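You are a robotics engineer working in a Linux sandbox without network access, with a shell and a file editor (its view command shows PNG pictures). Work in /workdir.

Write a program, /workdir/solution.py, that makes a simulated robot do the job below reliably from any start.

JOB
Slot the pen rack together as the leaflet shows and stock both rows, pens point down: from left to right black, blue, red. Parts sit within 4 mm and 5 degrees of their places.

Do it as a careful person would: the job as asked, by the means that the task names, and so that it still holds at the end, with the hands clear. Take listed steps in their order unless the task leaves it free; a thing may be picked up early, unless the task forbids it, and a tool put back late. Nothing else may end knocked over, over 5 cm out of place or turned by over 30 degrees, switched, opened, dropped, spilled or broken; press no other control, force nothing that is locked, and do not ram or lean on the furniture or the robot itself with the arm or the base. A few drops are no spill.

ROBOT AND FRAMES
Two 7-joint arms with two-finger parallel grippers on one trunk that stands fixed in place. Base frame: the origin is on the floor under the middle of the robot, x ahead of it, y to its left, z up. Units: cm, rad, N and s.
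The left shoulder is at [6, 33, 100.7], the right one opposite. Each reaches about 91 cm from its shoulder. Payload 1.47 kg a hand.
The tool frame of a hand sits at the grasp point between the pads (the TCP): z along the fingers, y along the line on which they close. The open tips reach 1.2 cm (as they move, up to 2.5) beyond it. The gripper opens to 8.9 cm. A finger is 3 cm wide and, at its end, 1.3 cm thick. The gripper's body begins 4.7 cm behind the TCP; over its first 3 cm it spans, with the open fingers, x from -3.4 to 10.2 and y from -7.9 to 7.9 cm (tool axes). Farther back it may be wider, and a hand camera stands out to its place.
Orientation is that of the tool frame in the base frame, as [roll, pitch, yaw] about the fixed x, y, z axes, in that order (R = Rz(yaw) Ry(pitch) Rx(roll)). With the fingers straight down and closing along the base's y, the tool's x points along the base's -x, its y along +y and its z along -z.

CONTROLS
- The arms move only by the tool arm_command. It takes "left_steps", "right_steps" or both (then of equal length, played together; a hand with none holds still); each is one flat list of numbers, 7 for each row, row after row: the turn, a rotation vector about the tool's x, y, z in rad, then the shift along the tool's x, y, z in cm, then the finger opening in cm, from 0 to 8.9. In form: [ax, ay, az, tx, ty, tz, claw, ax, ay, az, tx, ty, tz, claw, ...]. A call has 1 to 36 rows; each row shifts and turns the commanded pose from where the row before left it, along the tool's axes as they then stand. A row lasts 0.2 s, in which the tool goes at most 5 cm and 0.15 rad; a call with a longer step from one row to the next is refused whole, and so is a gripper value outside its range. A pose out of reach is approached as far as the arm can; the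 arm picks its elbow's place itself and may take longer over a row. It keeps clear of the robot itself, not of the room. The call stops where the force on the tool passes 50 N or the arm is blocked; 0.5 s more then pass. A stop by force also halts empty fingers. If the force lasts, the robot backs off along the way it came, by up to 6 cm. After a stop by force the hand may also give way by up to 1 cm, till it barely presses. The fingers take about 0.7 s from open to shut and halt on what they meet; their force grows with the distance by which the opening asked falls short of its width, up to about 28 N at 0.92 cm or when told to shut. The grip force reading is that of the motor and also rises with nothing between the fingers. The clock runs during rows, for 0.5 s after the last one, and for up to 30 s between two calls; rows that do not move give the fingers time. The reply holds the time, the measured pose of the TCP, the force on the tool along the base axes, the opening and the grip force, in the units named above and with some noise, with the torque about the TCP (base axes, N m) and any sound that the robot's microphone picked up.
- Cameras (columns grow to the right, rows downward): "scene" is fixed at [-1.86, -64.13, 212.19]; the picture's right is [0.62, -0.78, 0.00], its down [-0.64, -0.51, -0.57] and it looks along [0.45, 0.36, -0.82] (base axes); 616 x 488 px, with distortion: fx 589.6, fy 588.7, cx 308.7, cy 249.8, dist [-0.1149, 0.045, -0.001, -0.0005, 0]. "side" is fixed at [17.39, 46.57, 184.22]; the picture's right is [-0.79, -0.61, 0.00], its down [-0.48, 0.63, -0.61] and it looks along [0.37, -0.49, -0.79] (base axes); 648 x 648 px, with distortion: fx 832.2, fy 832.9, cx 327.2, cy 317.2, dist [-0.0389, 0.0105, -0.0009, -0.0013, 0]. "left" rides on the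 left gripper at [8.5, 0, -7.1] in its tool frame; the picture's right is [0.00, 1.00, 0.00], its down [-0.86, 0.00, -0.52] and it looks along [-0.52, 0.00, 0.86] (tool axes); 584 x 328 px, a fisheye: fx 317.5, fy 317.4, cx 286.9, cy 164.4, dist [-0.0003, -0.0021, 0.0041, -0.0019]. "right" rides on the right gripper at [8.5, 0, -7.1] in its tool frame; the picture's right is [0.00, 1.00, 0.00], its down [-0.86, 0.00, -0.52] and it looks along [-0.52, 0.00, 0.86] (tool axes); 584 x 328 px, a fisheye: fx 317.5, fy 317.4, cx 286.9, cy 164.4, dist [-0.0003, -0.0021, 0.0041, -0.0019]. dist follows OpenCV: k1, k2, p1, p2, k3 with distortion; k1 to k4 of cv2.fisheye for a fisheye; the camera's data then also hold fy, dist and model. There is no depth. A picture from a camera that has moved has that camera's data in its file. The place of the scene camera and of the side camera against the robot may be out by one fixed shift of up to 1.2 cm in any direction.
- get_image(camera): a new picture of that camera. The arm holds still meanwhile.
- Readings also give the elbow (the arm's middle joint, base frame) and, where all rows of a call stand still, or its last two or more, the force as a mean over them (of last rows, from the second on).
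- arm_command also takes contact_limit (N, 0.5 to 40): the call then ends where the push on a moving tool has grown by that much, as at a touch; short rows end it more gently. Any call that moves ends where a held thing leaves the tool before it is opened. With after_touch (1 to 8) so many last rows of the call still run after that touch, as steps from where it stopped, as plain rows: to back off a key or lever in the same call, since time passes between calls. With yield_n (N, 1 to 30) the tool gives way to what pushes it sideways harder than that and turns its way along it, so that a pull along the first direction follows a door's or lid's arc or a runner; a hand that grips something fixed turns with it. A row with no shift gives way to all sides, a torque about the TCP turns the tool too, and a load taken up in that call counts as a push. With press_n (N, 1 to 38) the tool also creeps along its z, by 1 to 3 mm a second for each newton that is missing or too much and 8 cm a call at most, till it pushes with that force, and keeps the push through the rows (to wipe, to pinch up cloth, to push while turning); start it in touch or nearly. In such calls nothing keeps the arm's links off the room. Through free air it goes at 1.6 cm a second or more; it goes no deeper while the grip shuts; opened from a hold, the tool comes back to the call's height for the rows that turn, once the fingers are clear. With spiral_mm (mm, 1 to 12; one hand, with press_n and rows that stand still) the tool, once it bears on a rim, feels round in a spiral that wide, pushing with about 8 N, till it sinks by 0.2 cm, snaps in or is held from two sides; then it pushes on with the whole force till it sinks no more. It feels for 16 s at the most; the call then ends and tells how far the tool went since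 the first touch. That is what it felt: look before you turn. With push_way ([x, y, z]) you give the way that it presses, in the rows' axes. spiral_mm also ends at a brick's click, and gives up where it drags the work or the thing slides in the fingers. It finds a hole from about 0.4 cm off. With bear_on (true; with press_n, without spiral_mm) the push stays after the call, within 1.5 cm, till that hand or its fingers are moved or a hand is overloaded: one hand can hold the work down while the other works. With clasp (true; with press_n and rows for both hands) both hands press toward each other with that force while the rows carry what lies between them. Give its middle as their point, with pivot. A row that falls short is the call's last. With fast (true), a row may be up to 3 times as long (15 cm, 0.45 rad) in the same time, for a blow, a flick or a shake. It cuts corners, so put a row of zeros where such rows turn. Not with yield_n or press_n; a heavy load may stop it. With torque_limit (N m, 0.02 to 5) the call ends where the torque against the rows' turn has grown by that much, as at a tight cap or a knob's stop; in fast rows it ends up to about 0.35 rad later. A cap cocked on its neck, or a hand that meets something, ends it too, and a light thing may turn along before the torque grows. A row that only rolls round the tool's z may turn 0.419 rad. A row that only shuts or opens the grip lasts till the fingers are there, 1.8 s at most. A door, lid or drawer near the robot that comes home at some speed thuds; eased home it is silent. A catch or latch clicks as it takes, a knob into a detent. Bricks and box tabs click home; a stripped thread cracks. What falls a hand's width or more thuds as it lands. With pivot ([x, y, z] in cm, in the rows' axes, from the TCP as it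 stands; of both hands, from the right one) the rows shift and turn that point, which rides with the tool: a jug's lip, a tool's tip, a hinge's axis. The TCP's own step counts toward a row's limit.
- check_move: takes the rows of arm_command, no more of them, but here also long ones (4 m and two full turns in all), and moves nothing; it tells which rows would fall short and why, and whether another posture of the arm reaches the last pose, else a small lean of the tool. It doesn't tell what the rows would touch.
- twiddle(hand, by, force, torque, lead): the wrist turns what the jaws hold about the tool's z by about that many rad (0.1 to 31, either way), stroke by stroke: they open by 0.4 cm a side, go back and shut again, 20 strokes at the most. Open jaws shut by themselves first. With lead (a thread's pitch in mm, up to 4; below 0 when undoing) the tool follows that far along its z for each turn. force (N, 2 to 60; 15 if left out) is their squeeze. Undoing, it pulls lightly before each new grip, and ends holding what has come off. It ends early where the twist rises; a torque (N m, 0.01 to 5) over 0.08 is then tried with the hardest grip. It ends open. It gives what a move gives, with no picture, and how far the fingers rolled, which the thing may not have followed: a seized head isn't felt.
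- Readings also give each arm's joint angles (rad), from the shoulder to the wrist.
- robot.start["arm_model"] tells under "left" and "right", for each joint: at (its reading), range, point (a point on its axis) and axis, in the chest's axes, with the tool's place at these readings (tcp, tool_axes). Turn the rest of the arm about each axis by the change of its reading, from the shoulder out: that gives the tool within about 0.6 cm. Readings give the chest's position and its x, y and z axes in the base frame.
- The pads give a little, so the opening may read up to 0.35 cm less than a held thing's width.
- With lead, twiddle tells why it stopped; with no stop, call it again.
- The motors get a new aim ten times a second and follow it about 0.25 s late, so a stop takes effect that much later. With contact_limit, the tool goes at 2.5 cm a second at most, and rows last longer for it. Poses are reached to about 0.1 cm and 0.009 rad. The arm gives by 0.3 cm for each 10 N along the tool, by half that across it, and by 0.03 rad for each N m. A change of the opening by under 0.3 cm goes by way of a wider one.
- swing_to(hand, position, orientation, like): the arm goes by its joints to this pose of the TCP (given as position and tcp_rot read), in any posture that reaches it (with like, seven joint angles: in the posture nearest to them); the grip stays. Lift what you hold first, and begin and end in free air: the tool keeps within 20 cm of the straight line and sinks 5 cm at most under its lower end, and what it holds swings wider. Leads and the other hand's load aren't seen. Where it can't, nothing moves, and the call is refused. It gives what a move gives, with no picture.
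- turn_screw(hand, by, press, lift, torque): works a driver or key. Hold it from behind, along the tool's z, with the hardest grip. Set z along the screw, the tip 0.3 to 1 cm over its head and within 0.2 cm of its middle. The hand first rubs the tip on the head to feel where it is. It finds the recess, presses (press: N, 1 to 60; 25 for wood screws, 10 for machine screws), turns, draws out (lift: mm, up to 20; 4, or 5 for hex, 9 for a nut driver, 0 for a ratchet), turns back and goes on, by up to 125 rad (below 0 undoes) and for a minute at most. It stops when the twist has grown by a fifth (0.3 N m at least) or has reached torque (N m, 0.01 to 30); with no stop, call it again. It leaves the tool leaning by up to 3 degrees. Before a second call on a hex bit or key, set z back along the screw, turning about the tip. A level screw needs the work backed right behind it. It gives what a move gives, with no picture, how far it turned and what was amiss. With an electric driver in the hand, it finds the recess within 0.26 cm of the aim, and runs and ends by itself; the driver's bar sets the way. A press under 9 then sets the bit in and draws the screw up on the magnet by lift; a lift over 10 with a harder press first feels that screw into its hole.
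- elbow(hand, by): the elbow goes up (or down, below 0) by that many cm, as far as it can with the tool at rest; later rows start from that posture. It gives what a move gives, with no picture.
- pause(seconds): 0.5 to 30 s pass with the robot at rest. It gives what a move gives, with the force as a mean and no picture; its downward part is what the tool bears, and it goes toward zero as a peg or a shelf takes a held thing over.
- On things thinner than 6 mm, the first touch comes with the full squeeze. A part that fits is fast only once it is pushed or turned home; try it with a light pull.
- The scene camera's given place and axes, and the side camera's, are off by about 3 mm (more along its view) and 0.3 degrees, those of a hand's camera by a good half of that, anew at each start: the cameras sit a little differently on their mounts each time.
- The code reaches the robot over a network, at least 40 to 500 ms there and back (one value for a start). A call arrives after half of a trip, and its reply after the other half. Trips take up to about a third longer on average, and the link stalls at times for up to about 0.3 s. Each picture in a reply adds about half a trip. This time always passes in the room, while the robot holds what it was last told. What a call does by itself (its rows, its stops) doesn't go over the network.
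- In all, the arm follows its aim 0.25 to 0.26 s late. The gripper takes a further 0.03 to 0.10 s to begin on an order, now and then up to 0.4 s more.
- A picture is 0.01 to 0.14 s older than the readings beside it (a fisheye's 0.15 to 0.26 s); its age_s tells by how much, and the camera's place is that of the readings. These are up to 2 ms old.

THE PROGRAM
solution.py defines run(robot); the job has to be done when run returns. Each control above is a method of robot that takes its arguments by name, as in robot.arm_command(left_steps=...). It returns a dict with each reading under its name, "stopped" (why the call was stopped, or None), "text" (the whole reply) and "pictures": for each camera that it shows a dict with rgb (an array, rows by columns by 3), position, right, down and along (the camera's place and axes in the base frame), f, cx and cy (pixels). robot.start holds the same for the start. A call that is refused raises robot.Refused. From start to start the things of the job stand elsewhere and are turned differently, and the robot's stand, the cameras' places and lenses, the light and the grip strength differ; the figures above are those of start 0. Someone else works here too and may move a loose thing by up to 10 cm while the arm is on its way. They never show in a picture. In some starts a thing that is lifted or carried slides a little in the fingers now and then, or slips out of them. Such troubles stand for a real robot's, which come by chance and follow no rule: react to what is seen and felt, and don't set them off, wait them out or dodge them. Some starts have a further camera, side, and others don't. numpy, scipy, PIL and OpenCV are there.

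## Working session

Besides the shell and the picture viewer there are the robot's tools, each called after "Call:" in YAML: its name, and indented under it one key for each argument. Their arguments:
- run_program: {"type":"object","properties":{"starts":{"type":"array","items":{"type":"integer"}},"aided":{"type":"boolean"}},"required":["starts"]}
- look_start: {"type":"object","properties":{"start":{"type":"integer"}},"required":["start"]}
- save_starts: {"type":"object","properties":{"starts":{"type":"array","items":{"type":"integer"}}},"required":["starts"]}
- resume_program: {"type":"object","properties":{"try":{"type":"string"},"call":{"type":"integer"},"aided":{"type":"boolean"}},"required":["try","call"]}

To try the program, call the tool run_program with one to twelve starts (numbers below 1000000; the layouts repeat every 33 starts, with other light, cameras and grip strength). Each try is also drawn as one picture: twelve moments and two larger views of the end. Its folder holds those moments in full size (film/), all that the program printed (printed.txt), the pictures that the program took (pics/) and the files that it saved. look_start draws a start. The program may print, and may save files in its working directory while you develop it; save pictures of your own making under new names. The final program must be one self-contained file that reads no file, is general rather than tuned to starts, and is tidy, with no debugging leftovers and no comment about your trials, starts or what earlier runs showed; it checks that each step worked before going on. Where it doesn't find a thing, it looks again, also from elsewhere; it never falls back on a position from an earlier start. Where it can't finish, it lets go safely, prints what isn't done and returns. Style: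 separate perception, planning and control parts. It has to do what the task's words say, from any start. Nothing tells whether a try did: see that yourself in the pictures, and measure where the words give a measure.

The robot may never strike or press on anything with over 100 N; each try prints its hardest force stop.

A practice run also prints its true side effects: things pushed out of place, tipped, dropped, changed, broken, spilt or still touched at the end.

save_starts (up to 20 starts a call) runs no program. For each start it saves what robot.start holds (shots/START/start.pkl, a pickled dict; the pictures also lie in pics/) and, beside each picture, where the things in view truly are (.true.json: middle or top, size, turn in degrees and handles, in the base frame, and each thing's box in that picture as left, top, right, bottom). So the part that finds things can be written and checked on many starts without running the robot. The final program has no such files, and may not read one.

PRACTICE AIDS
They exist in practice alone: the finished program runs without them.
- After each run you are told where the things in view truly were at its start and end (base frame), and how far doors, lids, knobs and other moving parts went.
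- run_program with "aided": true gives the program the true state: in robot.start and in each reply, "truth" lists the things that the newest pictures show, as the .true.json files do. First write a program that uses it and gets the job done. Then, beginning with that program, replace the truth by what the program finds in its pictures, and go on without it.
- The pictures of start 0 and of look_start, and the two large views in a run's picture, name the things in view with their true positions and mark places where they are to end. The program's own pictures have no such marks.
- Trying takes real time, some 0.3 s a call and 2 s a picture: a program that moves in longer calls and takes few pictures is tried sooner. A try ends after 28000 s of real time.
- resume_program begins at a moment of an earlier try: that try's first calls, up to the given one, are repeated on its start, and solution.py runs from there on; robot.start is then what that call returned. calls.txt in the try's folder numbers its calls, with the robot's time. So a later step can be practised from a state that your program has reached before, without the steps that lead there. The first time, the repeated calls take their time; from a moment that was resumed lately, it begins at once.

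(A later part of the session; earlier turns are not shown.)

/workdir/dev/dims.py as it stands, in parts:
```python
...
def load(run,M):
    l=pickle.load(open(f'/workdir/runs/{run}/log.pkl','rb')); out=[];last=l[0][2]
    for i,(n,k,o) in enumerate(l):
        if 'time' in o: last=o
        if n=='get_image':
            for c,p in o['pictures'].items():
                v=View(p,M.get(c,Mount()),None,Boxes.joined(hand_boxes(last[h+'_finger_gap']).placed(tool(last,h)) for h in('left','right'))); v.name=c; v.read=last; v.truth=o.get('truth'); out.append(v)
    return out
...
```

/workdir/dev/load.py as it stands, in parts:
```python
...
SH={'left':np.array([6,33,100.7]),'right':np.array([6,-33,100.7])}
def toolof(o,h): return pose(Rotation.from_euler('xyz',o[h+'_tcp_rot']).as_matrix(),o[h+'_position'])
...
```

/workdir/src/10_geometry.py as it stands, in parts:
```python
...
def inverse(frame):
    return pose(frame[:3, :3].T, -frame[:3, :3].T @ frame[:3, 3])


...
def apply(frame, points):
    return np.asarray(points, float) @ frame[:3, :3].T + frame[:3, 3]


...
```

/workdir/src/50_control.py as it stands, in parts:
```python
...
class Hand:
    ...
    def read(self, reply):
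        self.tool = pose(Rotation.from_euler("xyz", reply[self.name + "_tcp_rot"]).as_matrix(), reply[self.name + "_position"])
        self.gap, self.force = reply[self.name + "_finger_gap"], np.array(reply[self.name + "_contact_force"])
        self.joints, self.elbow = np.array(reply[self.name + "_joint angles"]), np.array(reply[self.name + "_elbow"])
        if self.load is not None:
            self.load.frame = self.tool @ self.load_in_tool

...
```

Call:
run_program:
  starts: [1,2,5,8,12,13,18,19,23,28]
  aided: true

```text
start 1: the program ran to its end; ended at 251 s after 131 calls; force stops 0; side effects: none; picture: runs/022_start1/film.png
truly, at the start (base frame, cm): side panel middle [57.1, 26.6, 80.8], turned 0.0 degrees; hole plate middle [72.9, -3.1, 75.4], turned -94.0 degrees; side panel middle [61.6, 26.6, 80.8], turned -180.0 degrees; hole plate middle [79.1, -3.5, 75.4], turned -94.0 degrees; header panel middle [66.5, 26.6, 80.8], turned -90.0 degrees; click pen middle [57.8, -13.7, 81.7], turned -115.0 degrees; click pen middle [56.2, -17.5, 81.7], turned -45.0 degrees; click pen middle [54.5, -21.1, 81.7], turned 25.0 degrees; click pen middle [62.2, -15.5, 81.7], turned 95.0 degrees; click pen middle [60.3, -19.4, 81.7], turned 165.0 degrees; click pen middle [58.6, -23.3, 81.7], turned -125.0 degrees; panel holder middle [61.6, 26.6, 75.0], turned -90.0 degrees; pen rack base middle [61.0, 2.0, 76.7], turned -90.0 degrees
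truly, at the end (base frame, cm): side panel middle [57.6, 26.6, 80.8], turned 0.0 degrees; hole plate middle [72.9, -3.0, 75.4], turned -94.0 degrees; side panel middle [61.6, 26.6, 80.8], turned -180.0 degrees; hole plate middle [79.1, -3.5, 75.4], turned -94.0 degrees; header panel middle [66.5, 26.6, 80.8], turned -90.0 degrees; click pen middle [66.5, -11.4, 74.5], turned -124.0 degrees; click pen middle [56.1, -17.5, 81.7], turned -45.0 degrees; click pen middle [54.4, -21.1, 81.7], turned 25.0 degrees; click pen middle [62.2, -15.3, 81.7], turned 96.0 degrees; click pen middle [60.3, -19.4, 81.7], turned 165.0 degrees; click pen middle [58.6, -23.3, 81.7], turned -125.0 degrees; pen rack base middle [61.0, 2.0, 76.7], turned -90.0 degrees; pen block middle [58.2, -18.4, 76.5], turned -115.0 degrees; plate rest middle [76.0, -3.3, 74.6], turned -94.0 degrees; arm sleeve pack middle [33.0, 70.0, 98.1], turned -6.0 degrees; arm sleeve pack middle [17.0, 70.0, 98.1], turned -1.0 degrees

start 2: the program ran to its end; ended at 224 s after 135 calls; force stops 0; side effects: click pen blue on the floor; picture: runs/022_start2/film.png
truly, at the start (base frame, cm): side panel middle [65.6, 23.8, 80.8], turned -2.0 degrees; hole plate middle [74.5, -0.9, 75.4], turned -96.0 degrees; side panel middle [70.1, 23.6, 80.8], turned 178.0 degrees; hole plate middle [80.6, -1.5, 75.4], turned -96.0 degrees; header panel middle [74.9, 23.4, 80.8], turned -92.0 degrees; click pen middle [58.0, -19.0, 81.7], turned -118.0 degrees; click pen middle [56.2, -22.7, 81.7], turned -48.0 degrees; click pen middle [54.2, -26.3, 81.7], turned 22.0 degrees; click pen middle [62.3, -21.1, 81.7], turned 92.0 degrees; click pen middle [60.2, -24.9, 81.7], turned 162.0 degrees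; click pen middle [58.3, -28.7, 81.7], turned -128.0 degrees; panel holder middle [70.1, 23.6, 75.0], turned -92.0 degrees; pen rack base middle [61.0, 2.0, 76.7], turned -90.0 degrees
truly, at the end (base frame, cm): side panel middle [68.4, 21.4, 81.2], turned -11.0 degrees; hole plate middle [74.5, -0.9, 75.4], turned -96.0 degrees; side panel middle [70.7, 23.6, 80.8], turned 178.0 degrees; hole plate middle [80.6, -1.5, 75.4], turned -96.0 degrees; header panel middle [74.9, 23.4, 80.8], turned -92.0 degrees; click pen middle [58.0, -19.0, 81.7], turned -118.0 degrees; click pen middle [56.1, -22.5, 81.7], turned -48.0 degrees; click pen middle [62.2, -28.1, 0.5], turned -21.0 degrees; click pen middle [62.3, -21.1, 81.7], turned 92.0 degrees; click pen middle [60.2, -24.9, 81.7], turned 162.0 degrees; click pen middle [58.3, -28.7, 81.7], turned -128.0 degrees; pen rack base middle [61.0, 2.0, 76.7], turned -90.0 degrees; pen block middle [58.2, -23.8, 76.5], turned -118.0 degrees; plate rest middle [77.6, -1.2, 74.6], turned -96.0 degrees; arm sleeve pack middle [33.0, 70.0, 98.1], turned -6.0 degrees; panel holder middle [70.0, 23.6, 75.0], turned -92.0 degrees

start 5: the program ran to its end; ended at 252 s after 139 calls; force stops 0; side effects: click pen blue on the floor; picture: runs/022_start5/film.png
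truly, at the start (base frame, cm): side panel middle [61.4, 35.1, 80.8], turned 8.0 degrees; hole plate middle [82.8, 17.7, 75.4], turned -76.0 degrees; side panel middle [65.9, 35.7, 80.8], turned -172.0 degrees; hole plate middle [88.8, 19.3, 75.4], turned -76.0 degrees; header panel middle [70.7, 36.4, 80.8], turned -82.0 degrees; click pen middle [61.1, -1.8, 81.7], turned -98.0 degrees; click pen middle [60.7, -5.9, 81.7], turned -28.0 degrees; click pen middle [60.0, -9.9, 81.7], turned 42.0 degrees; click pen middle [65.8, -2.3, 81.7], turned 112.0 degrees; click pen middle [65.2, -6.6, 81.7], turned -178.0 degrees; click pen middle [64.7, -10.8, 81.7], turned -108.0 degrees; arm sleeve pack middle [22.0, 80.0, 98.1], turned -1.0 degrees; arm sleeve pack middle [38.0, 80.0, 98.1], turned -6.0 degrees; arm sleeve pack middle [6.0, 80.0, 98.1], turned 4.0 degrees; date bag middle [36.0, 80.6, 65.4], turned 3.0 degrees
truly, at the end (base frame, cm): side panel middle [61.4, 35.1, 80.8], turned 8.0 degrees; hole plate middle [78.5, 18.3, 75.9], turned -77.0 degrees; side panel middle [65.9, 35.7, 80.8], turned -172.0 degrees; hole plate middle [88.8, 19.3, 75.4], turned -76.0 degrees; header panel middle [70.7, 36.4, 80.8], turned -82.0 degrees; click pen middle [61.1, -1.8, 81.7], turned -98.0 degrees; click pen middle [60.7, -5.9, 81.7], turned -28.0 degrees; click pen middle [4.3, -8.7, 0.5], turned -157.0 degrees; click pen middle [65.9, -2.3, 81.7], turned 112.0 degrees; click pen middle [65.2, -6.6, 81.7], turned -178.0 degrees; click pen middle [64.7, -10.8, 81.7], turned -108.0 degrees; pen rack base middle [66.0, 12.0, 76.7], turned -90.0 degrees; pen block middle [62.9, -6.2, 76.5], turned -98.0 degrees; plate rest middle [85.8, 18.5, 74.6], turned -76.0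 degrees; panel holder middle [65.9, 35.7, 75.0], turned -82.0 degrees; arm sleeve pack middle [38.0, 80.0, 98.1], turned -6.0 degrees

start 8: the program ran to its end; ended at 266 s after 137 calls; force stops 0; side effects: none; picture: runs/022_start8/film.png
truly, at the start (base frame, cm): side panel middle [67.4, 24.8, 80.8], turned -7.0 degrees; hole plate middle [76.4, -5.9, 75.4], turned -87.0 degrees; side panel middle [71.8, 24.2, 80.8], turned 173.0 degrees; hole plate middle [82.6, -5.5, 75.4], turned -87.0 degrees; header panel middle [76.7, 23.6, 80.8], turned -97.0 degrees; click pen middle [65.2, -18.4, 81.7], turned -94.0 degrees; click pen middle [65.1, -22.5, 81.7], turned -24.0 degrees; click pen middle [64.7, -26.5, 81.7], turned 46.0 degrees; click pen middle [70.0, -18.5, 81.7], turned 116.0 degrees; click pen middle [69.6, -22.8, 81.7], turned -174.0 degrees; click pen middle [69.4, -27.1, 81.7], turned -104.0 degrees; arm sleeve pack middle [33.0, 70.0, 98.1], turned -6.0 degrees; arm sleeve pack middle [17.0, 70.0, 98.1], turned -1.0 degrees; date bag middle [31.0, 70.6, 65.4], turned 3.0 degrees
truly, at the end (base frame, cm): side panel middle [75.9, 4.7, 75.4], turned -105.0 degrees; hole plate middle [76.4, -5.9, 75.4], turned -87.0 degrees; side panel middle [71.8, 24.2, 80.8], turned 173.0 degrees; hole plate middle [82.6, -5.5, 75.4], turned -87.0 degrees; header panel middle [76.7, 23.6, 80.8], turned -97.0 degrees; click pen middle [65.4, -18.3, 81.7], turned -89.0 degrees; click pen middle [65.1, -22.6, 81.7], turned -24.0 degrees; click pen middle [53.4, -15.2, 74.5], turned 121.0 degrees; click pen middle [70.0, -18.5, 81.7], turned 117.0 degrees; click pen middle [69.7, -22.9, 81.7], turned -174.0 degrees; click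 pen middle [69.5, -27.2, 81.7], turned -104.0 degrees; pen rack base middle [60.9, 2.0, 76.7], turned -90.0 degrees; pen block middle [67.4, -22.7, 76.5], turned -94.0 degrees; plate rest middle [79.5, -5.7, 74.6], turned -87.0 degrees; arm sleeve pack middle [33.0, 70.0, 98.1], turned -6.0 degrees; panel holder middle [71.8, 24.2, 75.0], turned -97.0 degrees

start 12: the program ran to its end; ended at 245 s after 135 calls; force stops 0; side effects: click pen black on the floor; picture: runs/022_start12/film.png
truly, at the start (base frame, cm): side panel middle [57.7, 28.8, 80.8], turned 27.0 degrees; hole plate middle [72.6, 7.3, 75.4], turned -89.0 degrees; side panel middle [61.7, 30.8, 80.8], turned -153.0 degrees; hole plate middle [78.8, 7.5, 75.4], turned -89.0 degrees; header panel middle [66.0, 33.0, 80.8], turned -63.0 degrees; click pen middle [59.8, -15.6, 81.7], turned -64.0 degrees; click pen middle [61.7, -19.2, 81.7], turned 6.0 degrees; click pen middle [63.5, -22.9, 81.7], turned 76.0 degrees; click pen middle [63.9, -13.3, 81.7], turned 146.0 degrees; click pen middle [65.8, -17.2, 81.7], turned -144.0 degrees; click pen middle [67.8, -21.0, 81.7], turned -74.0 degrees; panel holder middle [61.7, 30.8, 75.0], turned -63.0 degrees; pen rack base middle [61.0, 7.0, 76.7], turned -90.0 degrees
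truly, at the end (base frame, cm): side panel middle [61.4, 28.1, 81.3], turned 18.0 degrees; hole plate middle [72.6, 7.3, 75.4], turned -89.0 degrees; side panel middle [62.3, 31.1, 80.8], turned -153.0 degrees; hole plate middle [78.8, 7.5, 75.4], turned -89.0 degrees; header panel middle [66.1, 33.0, 80.8], turned -63.0 degrees; click pen middle [59.8, -15.5, 81.7], turned -64.0 degrees; click pen middle [61.7, -19.2, 81.7], turned 6.0 degrees; click pen middle [63.5, -22.9, 81.7], turned 76.0 degrees; click pen middle [63.9, -13.2, 81.7], turned 146.0 degrees; click pen middle [65.8, -17.2, 81.7], turned -144.0 degrees; click pen middle [109.8, -81.1, 0.5], turned -10.0 degrees; pen rack base middle [61.0, 7.0, 76.7], turned -90.0 degrees; pen block middle [63.7, -18.2, 76.5], turned -64.0 degrees; plate rest middle [75.7, 7.4, 74.6], turned -89.0 degrees; arm sleeve pack middle [33.0, 75.0, 98.1], turned -6.0 degrees; panel holder middle [61.7, 30.8, 75.0], turned -63.0 degrees

start 13: the program ran to its end; ended at 245 s after 138 calls; force stops 0; side effects: none; picture: runs/022_start13/film.png
truly, at the start (base frame, cm): side panel middle [56.5, 24.1, 80.8], turned -14.0 degrees; hole plate middle [76.0, -7.0, 75.4], turned -88.0 degrees; side panel middle [60.9, 23.0, 80.8], turned 166.0 degrees; hole plate middle [82.2, -6.7, 75.4], turned -88.0 degrees; header panel middle [65.6, 21.8, 80.8], turned -104.0 degrees; click pen middle [60.6, -17.1, 81.7], turned -88.0 degrees; click pen middle [60.8, -21.2, 81.7], turned -18.0 degrees; click pen middle [60.9, -25.3, 81.7], turned 52.0 degrees; click pen middle [65.3, -16.7, 81.7], turned 122.0 degrees; click pen middle [65.4, -21.1, 81.7], turned -168.0 degrees; click pen middle [65.6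, -25.4, 81.7], turned -98.0 degrees; arm sleeve pack middle [33.0, 65.0, 97.6]; arm sleeve pack middle [17.0, 65.0, 98.1], turned -1.0 degrees; date bag middle [31.0, 65.6, 65.4], turned 3.0 degrees; pen block middle [63.1, -21.1, 76.5], turned -88.0 degrees; pen rack base middle [61.0, -3.0, 76.7], turned -90.0 degrees
truly, at the end (base frame, cm): side panel middle [56.5, 24.1, 80.8], turned -14.0 degrees; hole plate middle [76.0, -7.0, 75.4], turned -88.0 degrees; side panel middle [60.2, 23.2, 80.8], turned 166.0 degrees; hole plate middle [82.2, -6.7, 75.4], turned -88.0 degrees; header panel middle [68.1, 8.7, 77.6], turned -100.0 degrees; click pen middle [54.9, -14.7, 74.5], turned 116.0 degrees; click pen middle [60.8, -21.1, 81.7], turned -18.0 degrees; click pen middle [60.8, -25.2, 81.7], turned 52.0 degrees; click pen middle [65.3, -16.6, 81.7], turned 122.0 degrees; click pen middle [65.3, -21.0, 81.7], turned -168.0 degrees; click pen middle [65.5, -25.3, 81.7], turned -98.0 degrees; pen rack base middle [61.0, -3.0, 76.7], turned -90.0 degrees; pen block middle [63.0, -21.0, 76.5], turned -88.0 degrees; arm sleeve pack middle [33.0, 65.0, 97.6]; plate rest middle [79.1, -6.9, 74.6], turned -88.0 degrees; arm sleeve pack middle [17.0, 65.0, 98.1], turned -1.0 degrees

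start 18: the program ran to its end; ended at 242 s after 138 calls; force stops 0; side effects: click pen blue on the floor; picture: runs/022_start18/film.png
truly, at the start (base frame, cm): side panel middle [62.9, 25.8, 80.8], turned 25.0 degrees; hole plate middle [76.4, -3.3, 75.4], turned -83.0 degrees; side panel middle [67.0, 27.7, 80.8], turned -155.0 degrees; hole plate middle [82.5, -2.5, 75.4], turned -83.0 degrees; header panel middle [71.4, 29.8, 80.8], turned -65.0 degrees; click pen middle [61.1, -11.7, 81.7], turned -89.0 degrees; click pen middle [61.3, -15.8, 81.7], turned -19.0 degrees; click pen middle [61.4, -19.8, 81.7], turned 51.0 degrees; click pen middle [65.8, -11.3, 81.7], turned 121.0 degrees; click pen middle [65.9, -15.6, 81.7], turned -169.0 degrees; click pen middle [66.1, -19.9, 81.7], turned -99.0 degrees; arm sleeve pack middle [33.0, 70.0, 98.1], turned -6.0 degrees; arm sleeve pack middle [17.0, 70.0, 98.1], turned -1.0 degrees; date bag middle [31.0, 70.6, 65.4], turned 3.0 degrees
truly, at the end (base frame, cm): side panel middle [62.9, 25.8, 80.8], turned 25.0 degrees; hole plate middle [66.8, 0.7, 76.2], turned -91.0 degrees; side panel middle [67.0, 27.7, 80.8], turned -155.0 degrees; hole plate middle [82.5, -2.5, 75.4], turned -83.0 degrees; header panel middle [71.4, 29.8, 80.8], turned -65.0 degrees; click pen middle [61.1, -11.6, 81.7], turned -89.0 degrees; click pen middle [61.3, -15.7, 81.7], turned -19.0 degrees; click pen middle [-12.5, 43.0, 0.5], turned 87.0 degrees; click pen middle [65.8, -11.3, 81.7], turned 121.0 degrees; click pen middle [65.9, -15.6, 81.7], turned -169.0 degrees; click pen middle [66.1, -19.9, 81.7], turned -99.0 degrees; pen rack base middle [61.0, 2.0, 76.7], turned -90.0 degrees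; pen block middle [63.6, -15.7, 76.5], turned -89.0 degrees; arm sleeve pack middle [33.0, 70.0, 98.1], turned -6.0 degrees; plate rest middle [79.4, -2.9, 74.6], turned -83.0 degrees; arm sleeve pack middle [17.0, 70.0, 98.1], turned -1.0 degrees

start 19: the program ran to its end; ended at 251 s after 136 calls; force stops 0; side effects: click pen black on the floor; picture: runs/022_start19/film.png
truly, at the start (base frame, cm): side panel middle [62.5, 17.9, 80.8], turned 5.0 degrees; hole plate middle [74.7, -2.6, 75.4], turned -100.0 degrees; side panel middle [67.0, 18.3, 80.8], turned -175.0 degrees; hole plate middle [80.8, -3.7, 75.4], turned -100.0 degrees; header panel middle [71.9, 18.8, 80.8], turned -85.0 degrees; click pen middle [63.0, -19.1, 81.7], turned -81.0 degrees; click pen middle [63.7, -23.2, 81.7], turned -11.0 degrees; click pen middle [64.3, -27.2, 81.7], turned 59.0 degrees; click pen middle [67.6, -18.2, 81.7], turned 129.0 degrees; click pen middle [68.2, -22.5, 81.7], turned -161.0 degrees; click pen middle [69.0, -26.7, 81.7], turned -91.0 degrees; arm sleeve pack middle [33.0, 65.0, 98.1], turned -6.0 degrees; arm sleeve pack middle [17.0, 65.0, 98.1], turned -1.0 degrees; date bag middle [31.0, 65.6, 65.4], turned 3.0 degrees
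truly, at the end (base frame, cm): side panel middle [61.0, -9.6, 80.8], turned -90.0 degrees; hole plate middle [74.7, -2.6, 75.4], turned -100.0 degrees; side panel middle [67.0, 18.3, 80.8], turned -175.0 degrees; hole plate middle [80.8, -3.7, 75.4], turned -100.0 degrees; header panel middle [71.9, 18.8, 80.8], turned -85.0 degrees; click pen middle [63.0, -19.2, 81.7], turned -81.0 degrees; click pen middle [63.8, -23.2, 81.7], turned -11.0 degrees; click pen middle [64.3, -27.3, 81.7], turned 59.0 degrees; click pen middle [67.7, -18.2, 81.7], turned 129.0 degrees; click pen middle [68.3, -22.5, 81.7], turned -161.0 degrees; click pen middle [21.0, 35.6, 0.5], turned 117.0 degrees; pen rack base middle [61.0, -3.0, 76.7], turned -90.0 degrees; pen block middle [66.0, -22.8, 76.5], turned -81.0 degrees; arm sleeve pack middle [33.0, 65.0, 98.1], turned -6.0 degrees; plate rest middle [77.8, -3.2, 74.6], turned -100.0 degrees; arm sleeve pack middle [17.0, 65.0, 98.1], turned -1.0 degrees

start 23: the program ran to its end; ended at 268 s after 135 calls; force stops 0; side effects: none; picture: runs/022_start23/film.png
truly, at the start (base frame, cm): side panel middle [59.6, 18.9, 80.8], turned -9.0 degrees; hole plate middle [75.9, -11.5, 75.4], turned -92.0 degrees; side panel middle [64.0, 18.2, 80.8], turned 171.0 degrees; hole plate middle [82.1, -11.7, 75.4], turned -92.0 degrees; header panel middle [68.8, 17.4, 80.8], turned -99.0 degrees; click pen middle [62.7, -24.4, 81.7], turned -117.0 degrees; click pen middle [60.9, -28.1, 81.7], turned -47.0 degrees; click pen middle [59.0, -31.7, 81.7], turned 23.0 degrees; click pen middle [67.0, -26.3, 81.7], turned 93.0 degrees; click pen middle [65.0, -30.2, 81.7], turned 163.0 degrees; click pen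 middle [63.1, -34.0, 81.7], turned -127.0 degrees; arm sleeve pack middle [33.0, 65.0, 98.1], turned -6.0 degrees; arm sleeve pack middle [17.0, 65.0, 98.1], turned -1.0 degrees
truly, at the end (base frame, cm): side panel middle [59.6, 18.9, 80.8], turned -9.0 degrees; hole plate middle [75.9, -11.5, 75.4], turned -92.0 degrees; side panel middle [63.3, 18.3, 80.8], turned 171.0 degrees; hole plate middle [82.1, -11.7, 75.4], turned -92.0 degrees; header panel middle [65.6, 11.0, 81.2], turned -100.0 degrees; click pen middle [54.7, -16.6, 74.5], turned 115.0 degrees; click pen middle [60.9, -28.1, 81.7], turned -47.0 degrees; click pen middle [59.0, -31.7, 81.7], turned 23.0 degrees; click pen middle [67.0, -26.3, 81.7], turned 93.0 degrees; click pen middle [65.0, -30.2, 81.7], turned 163.0 degrees; click pen middle [63.1, -34.0, 81.7], turned -127.0 degrees; pen rack base middle [61.0, -3.0, 76.7], turned -90.0 degrees; arm sleeve pack middle [33.0, 65.0, 98.1], turned -6.0 degrees; pen block middle [63.0, -29.1, 76.5], turned -117.0 degrees; plate rest middle [79.0, -11.6, 74.6], turned -92.0 degrees; arm sleeve pack middle [17.0, 65.0, 98.1], turned -1.0 degrees

start 28: the program ran to its end; ended at 258 s after 137 calls; force stops 0; side effects: click pen blue on the floor; picture: runs/022_start28/film.png
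truly, at the start (base frame, cm): side panel middle [58.5, 37.1, 80.8], turned -25.0 degrees; hole plate middle [73.6, 8.9, 75.4], turned -100.0 degrees; side panel middle [62.6, 35.2, 80.8], turned 155.0 degrees; hole plate middle [79.8, 7.9, 75.4], turned -100.0 degrees; header panel middle [67.0, 33.2, 80.8], turned -115.0 degrees; click pen middle [54.0, -8.6, 81.7], turned -65.0 degrees; click pen middle [55.8, -12.3, 81.7], turned 5.0 degrees; click pen middle [57.5, -15.9, 81.7], turned 75.0 degrees; click pen middle [58.2, -6.3, 81.7], turned 145.0 degrees; click pen middle [60.0, -10.3, 81.7], turned -145.0 degrees; click pen middle [61.9, -14.1, 81.7], turned -75.0 degrees; panel holder middle [62.6, 35.2, 75.0], turned -115.0 degrees; pen rack base middle [61.0, 12.0, 76.7], turned -90.0 degrees
truly, at the end (base frame, cm): side panel middle [56.7, 19.7, 78.4], turned -94.0 degrees; hole plate middle [73.6, 8.9, 75.4], turned -100.0 degrees; side panel middle [62.6, 35.2, 80.8], turned 155.0 degrees; hole plate middle [79.8, 7.9, 75.4], turned -100.0 degrees; header panel middle [67.0, 33.2, 80.8], turned -115.0 degrees; click pen middle [54.1, -8.6, 81.7], turned -65.0 degrees; click pen middle [55.9, -12.3, 81.7], turned 5.0 degrees; click pen middle [57.6, -16.0, 81.7], turned 75.0 degrees; click pen middle [23.1, -64.3, 0.5], turned 166.0 degrees; click pen middle [60.1, -10.4, 81.7], turned -145.0 degrees; click pen middle [61.9, -14.2, 81.7], turned -75.0 degrees; pen rack base middle [61.0, 12.0, 76.7], turned -90.0 degrees; pen block middle [58.0, -11.3, 76.5], turned -65.0 degrees; plate rest middle [76.7, 8.4, 74.6], turned -100.0 degrees; panel holder middle [62.6, 35.2, 75.0], turned -115.0 degrees; arm sleeve pack middle [33.0, 80.0, 98.1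], turned -6.0 degrees
```

```bash
cd /workdir && cat > dev/slides.py <<'EOF'
"""slides.py RUN...: true in-hand changes of held parts"""
exec(open('/workdir/dev/load.py').read())
for r in sys.argv[1:]:
  for d in sorted(glob.glob(f'/workdir/runs/{r}*')):
    try: l=pickle.load(open(d+'/log.pkl','rb'))
    except Exception: continue
    held={}; known={}; out=[]; last=l[0][2]; n_g=0
    for i,(n,k,o) in enumerate(l):
        if 'time' in o: last=o
        if n=='arm_command':
            for h in SH:
                if h+'_steps' in k:
                    c=k[h+'_steps'][-1]
                    if c==0 and h not in held and o[h+'_finger_gap']>.3:
                        T=toolof(o,h); cand=[t for t in known.get('t',[]) if t['name'] in('side panel','hole plate','header panel') or 'click' in t['name']]
                        t=min(cand,key=lambda t:np.linalg.norm((np.array(t['centre'])-T[:3,3]-T[:3,2]*2)*[1,1,.3])); n_g+=1
                        held[h]=[t['name'],apply(inverse(T),t['centre']),n_g,o['time']]
                    elif c>0: held.pop(h,None)
                    if 'left the tool' in str(o.get('stopped')): out.append(f'LOST {held.get(h,[0,0,0])[0]} #{n_g} call {i} after {o["time"]-held[h][3]:.0f}s'); held.pop(h,None)
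        if n in('get_image','start') and o.get('truth'):
            known['t']=o['truth']
            for h,(nm,p,g,t0) in held.items():
                P=[apply(inverse(toolof(last,h)),t['centre']) for t in o['truth'] if t['name']==nm]
                if not P: continue
                q=min(P,key=lambda q:np.linalg.norm(q-p)); e=np.linalg.norm(q-p)
                if .35<e<3.5: out.append(f'{nm[:6]} #{g} call {i} +{last["time"]-t0:.0f}s {np.round(q-p,1)}')
                if e<3.5: held[h][1]=q
    print(d[14:],n_g,'grips:','; '.join(out))
EOF
python3 dev/slides.py 014 015 016 017 018 019 020 022
```

```text
014_start1 2 grips: 
015_start1 1 grips: 
016_start1 1 grips: 
017_start1 4 grips: side p #2 call 102 +10s [ 0.  -0.   1.3]
017_start13 6 grips: header #5 call 208 +2s [ 0.   0.4 -0. ]
017_start4 1 grips: 
018_start5 0 grips: 
019_start1 2 grips: side p #1 call 71 +11s [ 0.  -0.   0.7]; LOST side panel #2 call 123 after 5s
019_start13 5 grips: header #5 call 301 +2s [-0.  -0.4 -0. ]
019_start4 8 grips: 
020_start12 11 grips: header #5 call 237 +2s [ 0.   0.4 -0. ]; click  #8 call 359 +6s [-0.2  0.1  0.7]
020_start14 1 grips: side p #1 call 73 +8s [-0.4 -1.3  1. ]; side p #1 call 80 +20s [-0.   1.3  0.7]; LOST side panel #1 call 96 after 58s
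020_start15 11 grips: 
020_start3 11 grips: header #5 call 281 +2s [-0.   0.4  0. ]
020_start8 10 grips: side p #1 call 75 +9s [0.1 0.  0.6]; side p #2 call 114 +7s [ 0.1 -0.   0.4]; header #5 call 231 +2s [ 0.1  0.7 -0.1]; LOST click pen #10 call 410 after 8s
020_start9 11 grips: 
022_start1 2 grips: LOST side panel #2 call 85 after 3s
022_start12 2 grips: 
022_start13 2 grips: 
022_start18 2 grips: 
022_start19 2 grips: 
022_start2 2 grips: 
022_start23 2 grips: 
022_start28 2 grips: 
022_start5 2 grips: 
022_start8 2 grips: 
```

```bash
cd /workdir && for s in 1 2 5 8 12 13 18 19 23 28; do echo "== $s"; grep -E "DROP|TROUBLE|pick|no route|heard" runs/022_start$s/notes.txt | cut -c1-170; done
```

```text
== 1
[56 118s] pick pen left 1.52 [ -0.34   0.    10.66 180.   -15.     0.  ] 1.1
[71 153s] DROP pen red 6 9 [ 61.68  -2.81  98.08 179.91 -15.3  -37.07]
[74 159s] pick side panel left 1.2 [  2.2   0.    8.8 180.    0.    0. ] 0.5
[85 181s] TROUBLE the side panel has left the left hand
== 2
[57 110s] pick pen right 1.47 [ -0.11   0.    10.7  180.    -5.     0.  ] 1.1
[70 135s] r arm_c {} [ 50.07 -26.93  97.35] F [-0.2  0.6  0.6] gap 2.31 heard: thud, thud
[70 135s] DROP pen blue 3 18 [  50.07  -26.93   97.35 -179.79   -4.98   16.5 ]
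[71 137s] r arm_c {} [ 50.01 -26.89 105.4 ] F [-0.6  0.4 -0.4] gap 2.31 heard: thud
[73 139s] pick side panel left 1.2 [  2.2   0.    8.8 180.    0.    0. ] 0.5
[87 161s] DROP side panel None 1 13 [  65.29   23.1    89.93 -179.68    0.     72.88]
== 5
[56 119s] pick pen right 1.48 [ -0.23   0.    10.68 180.   -10.     0.  ] 1.1
[72 152s] r arm_c {} [58.15  8.9  95.22] F [-0.1 -1.   0. ] gap 2.32 heard: thud, thud
[72 152s] DROP pen blue 12 18 [  58.15    8.9    95.22 -179.97  -10.43   44.81]
[73 154s] r arm_c {} [ 58.2    8.9  103.31] F [ 0.3 -0.1 -0.1] gap 2.32 heard: thud
[75 158s] pick hole plate left 1.26 [  0.13   0.     2.33 180.   -22.5    0.  ] 5.74
[91 181s] DROP hole plate None 3 12 [  76.8    17.91   86.61 -179.98  -22.63   12.49]
== 8
[57 121s] pick pen right 1.52 [ -0.34   0.    10.66 180.   -15.     0.  ] 1.1
[70 148s] r arm_c {} [ 60.96 -22.54  97.43] F [-0.7 -0.7  0.1] gap 2.33 heard: thud
[70 148s] DROP pen blue 4 16 [  60.96  -22.54   97.43 -179.91  -14.78   51.8 ]
[73 153s] pick side panel left 1.2 [  2.2   0.    8.8 180.    0.    0. ] 0.5
[87 180s] DROP side panel None 10 20 [  64.82    7.43   92.37 -179.91    0.29   31.91]
== 12
[55 116s] pick pen right 1.45 [ -0.34   0.    10.66 180.   -15.     0.  ] 1.1
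[68 145s] r arm_c {} [ 68.09 -21.17 105.81] F [-0.2 -0.3  0.5] gap 2.29 heard: thud, thud, thud
[68 145s] DROP pen black 5 22 [ 68.09 -21.17 105.81 165.47   4.98 120.21]
[72 153s] pick side panel left 1.18 [  2.2   0.    8.8 180.    0.    0. ] 0.5
[86 177s] DROP side panel None 1 18 [  57.96   27.79   91.22 -179.79   -0.29  102.22]
== 13
[56 110s] pick pen left 1.58 [ -0.44   0.    10.62 180.   -20.     0.  ] 1.1
[71 143s] l arm_c {} [62.04 -8.4  97.75] F [ 0.4 -0.3 -0.2] gap 2.31 heard: thud
[71 143s] DROP pen red 3 6 [  62.04   -8.4    97.75 -179.79  -19.88  -59.7 ]
[74 148s] pick header left 0.87 [  0.    4.5  10.3 180.  -10.  -90. ] 0.5
[88 171s] l arm_c {} [ 65.92   1.46 101.33] F [0.4 1.4 0.2] gap 1.69 heard: thud
[88 171s] DROP header None 11 12 [ 65.92   1.46 101.33 179.97 -11.69 -89.9 ]
== 18
[56 108s] pick pen right 1.52 [ -0.34   0.    10.66 180.   -15.     0.  ] 1.1
[69 139s] r arm_c {} [57.67 -0.76 98.79] F [-0.8 -0.1  0.2] gap 2.31 heard: thud
[69 139s] DROP pen blue 12 17 [ 57.67  -0.76  98.79 179.62 -14.84  29.91]
[70 141s] r arm_c {} [ 57.62  -0.77 106.8 ] F [-0.9  0.3 -0.7] gap 2.31 heard: thud, thud
[72 144s] pick hole plate right 1.46 [  0.19   0.     2.33 180.   -20.     0.  ] 5.74
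[88 167s] DROP hole plate None 5 8 [ 64.77   1.2   90.35 179.91 -19.94   0.29]
== 19
[56 114s] pick pen right 1.42 [ -0.34   0.    10.66 180.   -15.     0.  ] 1.1
[69 148s] r arm_c {} [ 58.72  -5.28 101.03] F [ 0.5 -1.   0.1] gap 2.33 heard: thud
[69 148s] DROP pen black 15 22 [ 58.72  -5.28 101.03 176.59 -12.32  82.28]
[70 150s] r arm_c {} [ 58.59  -5.03 109.29] F [-0.2 -0.9 -0.8] gap 2.33 heard: thud
[72 154s] pick side panel left 1.02 [  2.2   0.    8.8 180.   -5.    0. ] 0.5
[86 182s] DROP side panel None 18 20 [  63.37   -9.47   89.22 -179.79   -4.53    0.11]
== 23
[55 128s] pick pen right 1.47 [ -0.44   0.    10.62 180.   -20.     0.  ] 1.1
[68 159s] r arm_c {} [ 62.52 -18.5   95.36] F [-0.4  0.1  0.2] gap 2.31 heard: thud
[68 159s] DROP pen red 2 11 [ 62.52 -18.5   95.36 179.68 -20.23 -65.49]
[72 166s] pick header left 0.88 [  0.    4.5  10.3 180.  -10.  -90. ] 0.5
[86 192s] DROP header None 5 11 [ 67.28   9.48  96.95 179.74 -10.71 -93.91]
== 28
[55 118s] pick pen left 1.5 [ -0.44   0.    10.62 180.   -20.     0.  ] 1.1
[70 155s] l arm_c {} [57.13 12.43 95.41] F [-0.6  0.3  0.5] gap 2.31 heard: thud
[70 155s] DROP pen blue 8 9 [  57.13   12.43   95.41 -179.91  -20.11  -90.01]
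[71 157s] l arm_c {} [ 57.02  12.42 103.47] F [ 0.  -0.1 -0.2] gap 2.31 heard: thud, thud
[74 163s] pick side panel left 1.1 [  2.2   0.    8.8 180.    0.    0. ] 0.5
[88 193s] l arm_c {} [ 62.33  23.41 101.59] F [0.3 0.  0.4] gap 1.68 heard: thud
[88 193s] DROP side panel None 15 23 [  62.33   23.41  101.59 -179.85    0.11    0.17]
```

```bash
cd /workdir && cat > /tmp/t3.py <<'EOF'
import pickle,cv2,numpy as np,re
ims=[]
for s,which in ((1,2),(2,4),(5,0),(8,0),(8,2),(12,4),(13,0),(13,2),(18,0),(23,0),(23,2),(28,0)):
    l=pickle.load(open(f'/workdir/runs/022_start{s}/log.pkl','rb'))
    P=[(i,k,o) for i,(n,k,o) in enumerate(l) if n=='get_image'][-12:]
    i,k,o=P[which]; im=np.ascontiguousarray(list(o['pictures'].values())[0]['rgb'][...,::-1]); im=cv2.resize(im,(584,328)); cv2.putText(im,f'{s}: {i} {k["camera"]}',(4,16),0,.55,(0,255,255),2); ims.append(im)
cv2.imwrite('/workdir/v/a.png',np.vstack([np.hstack(ims[i:i+3]) for i in range(0,12,3)]))
EOF
python3 /tmp/t3.py
```

```text
(no output)
```

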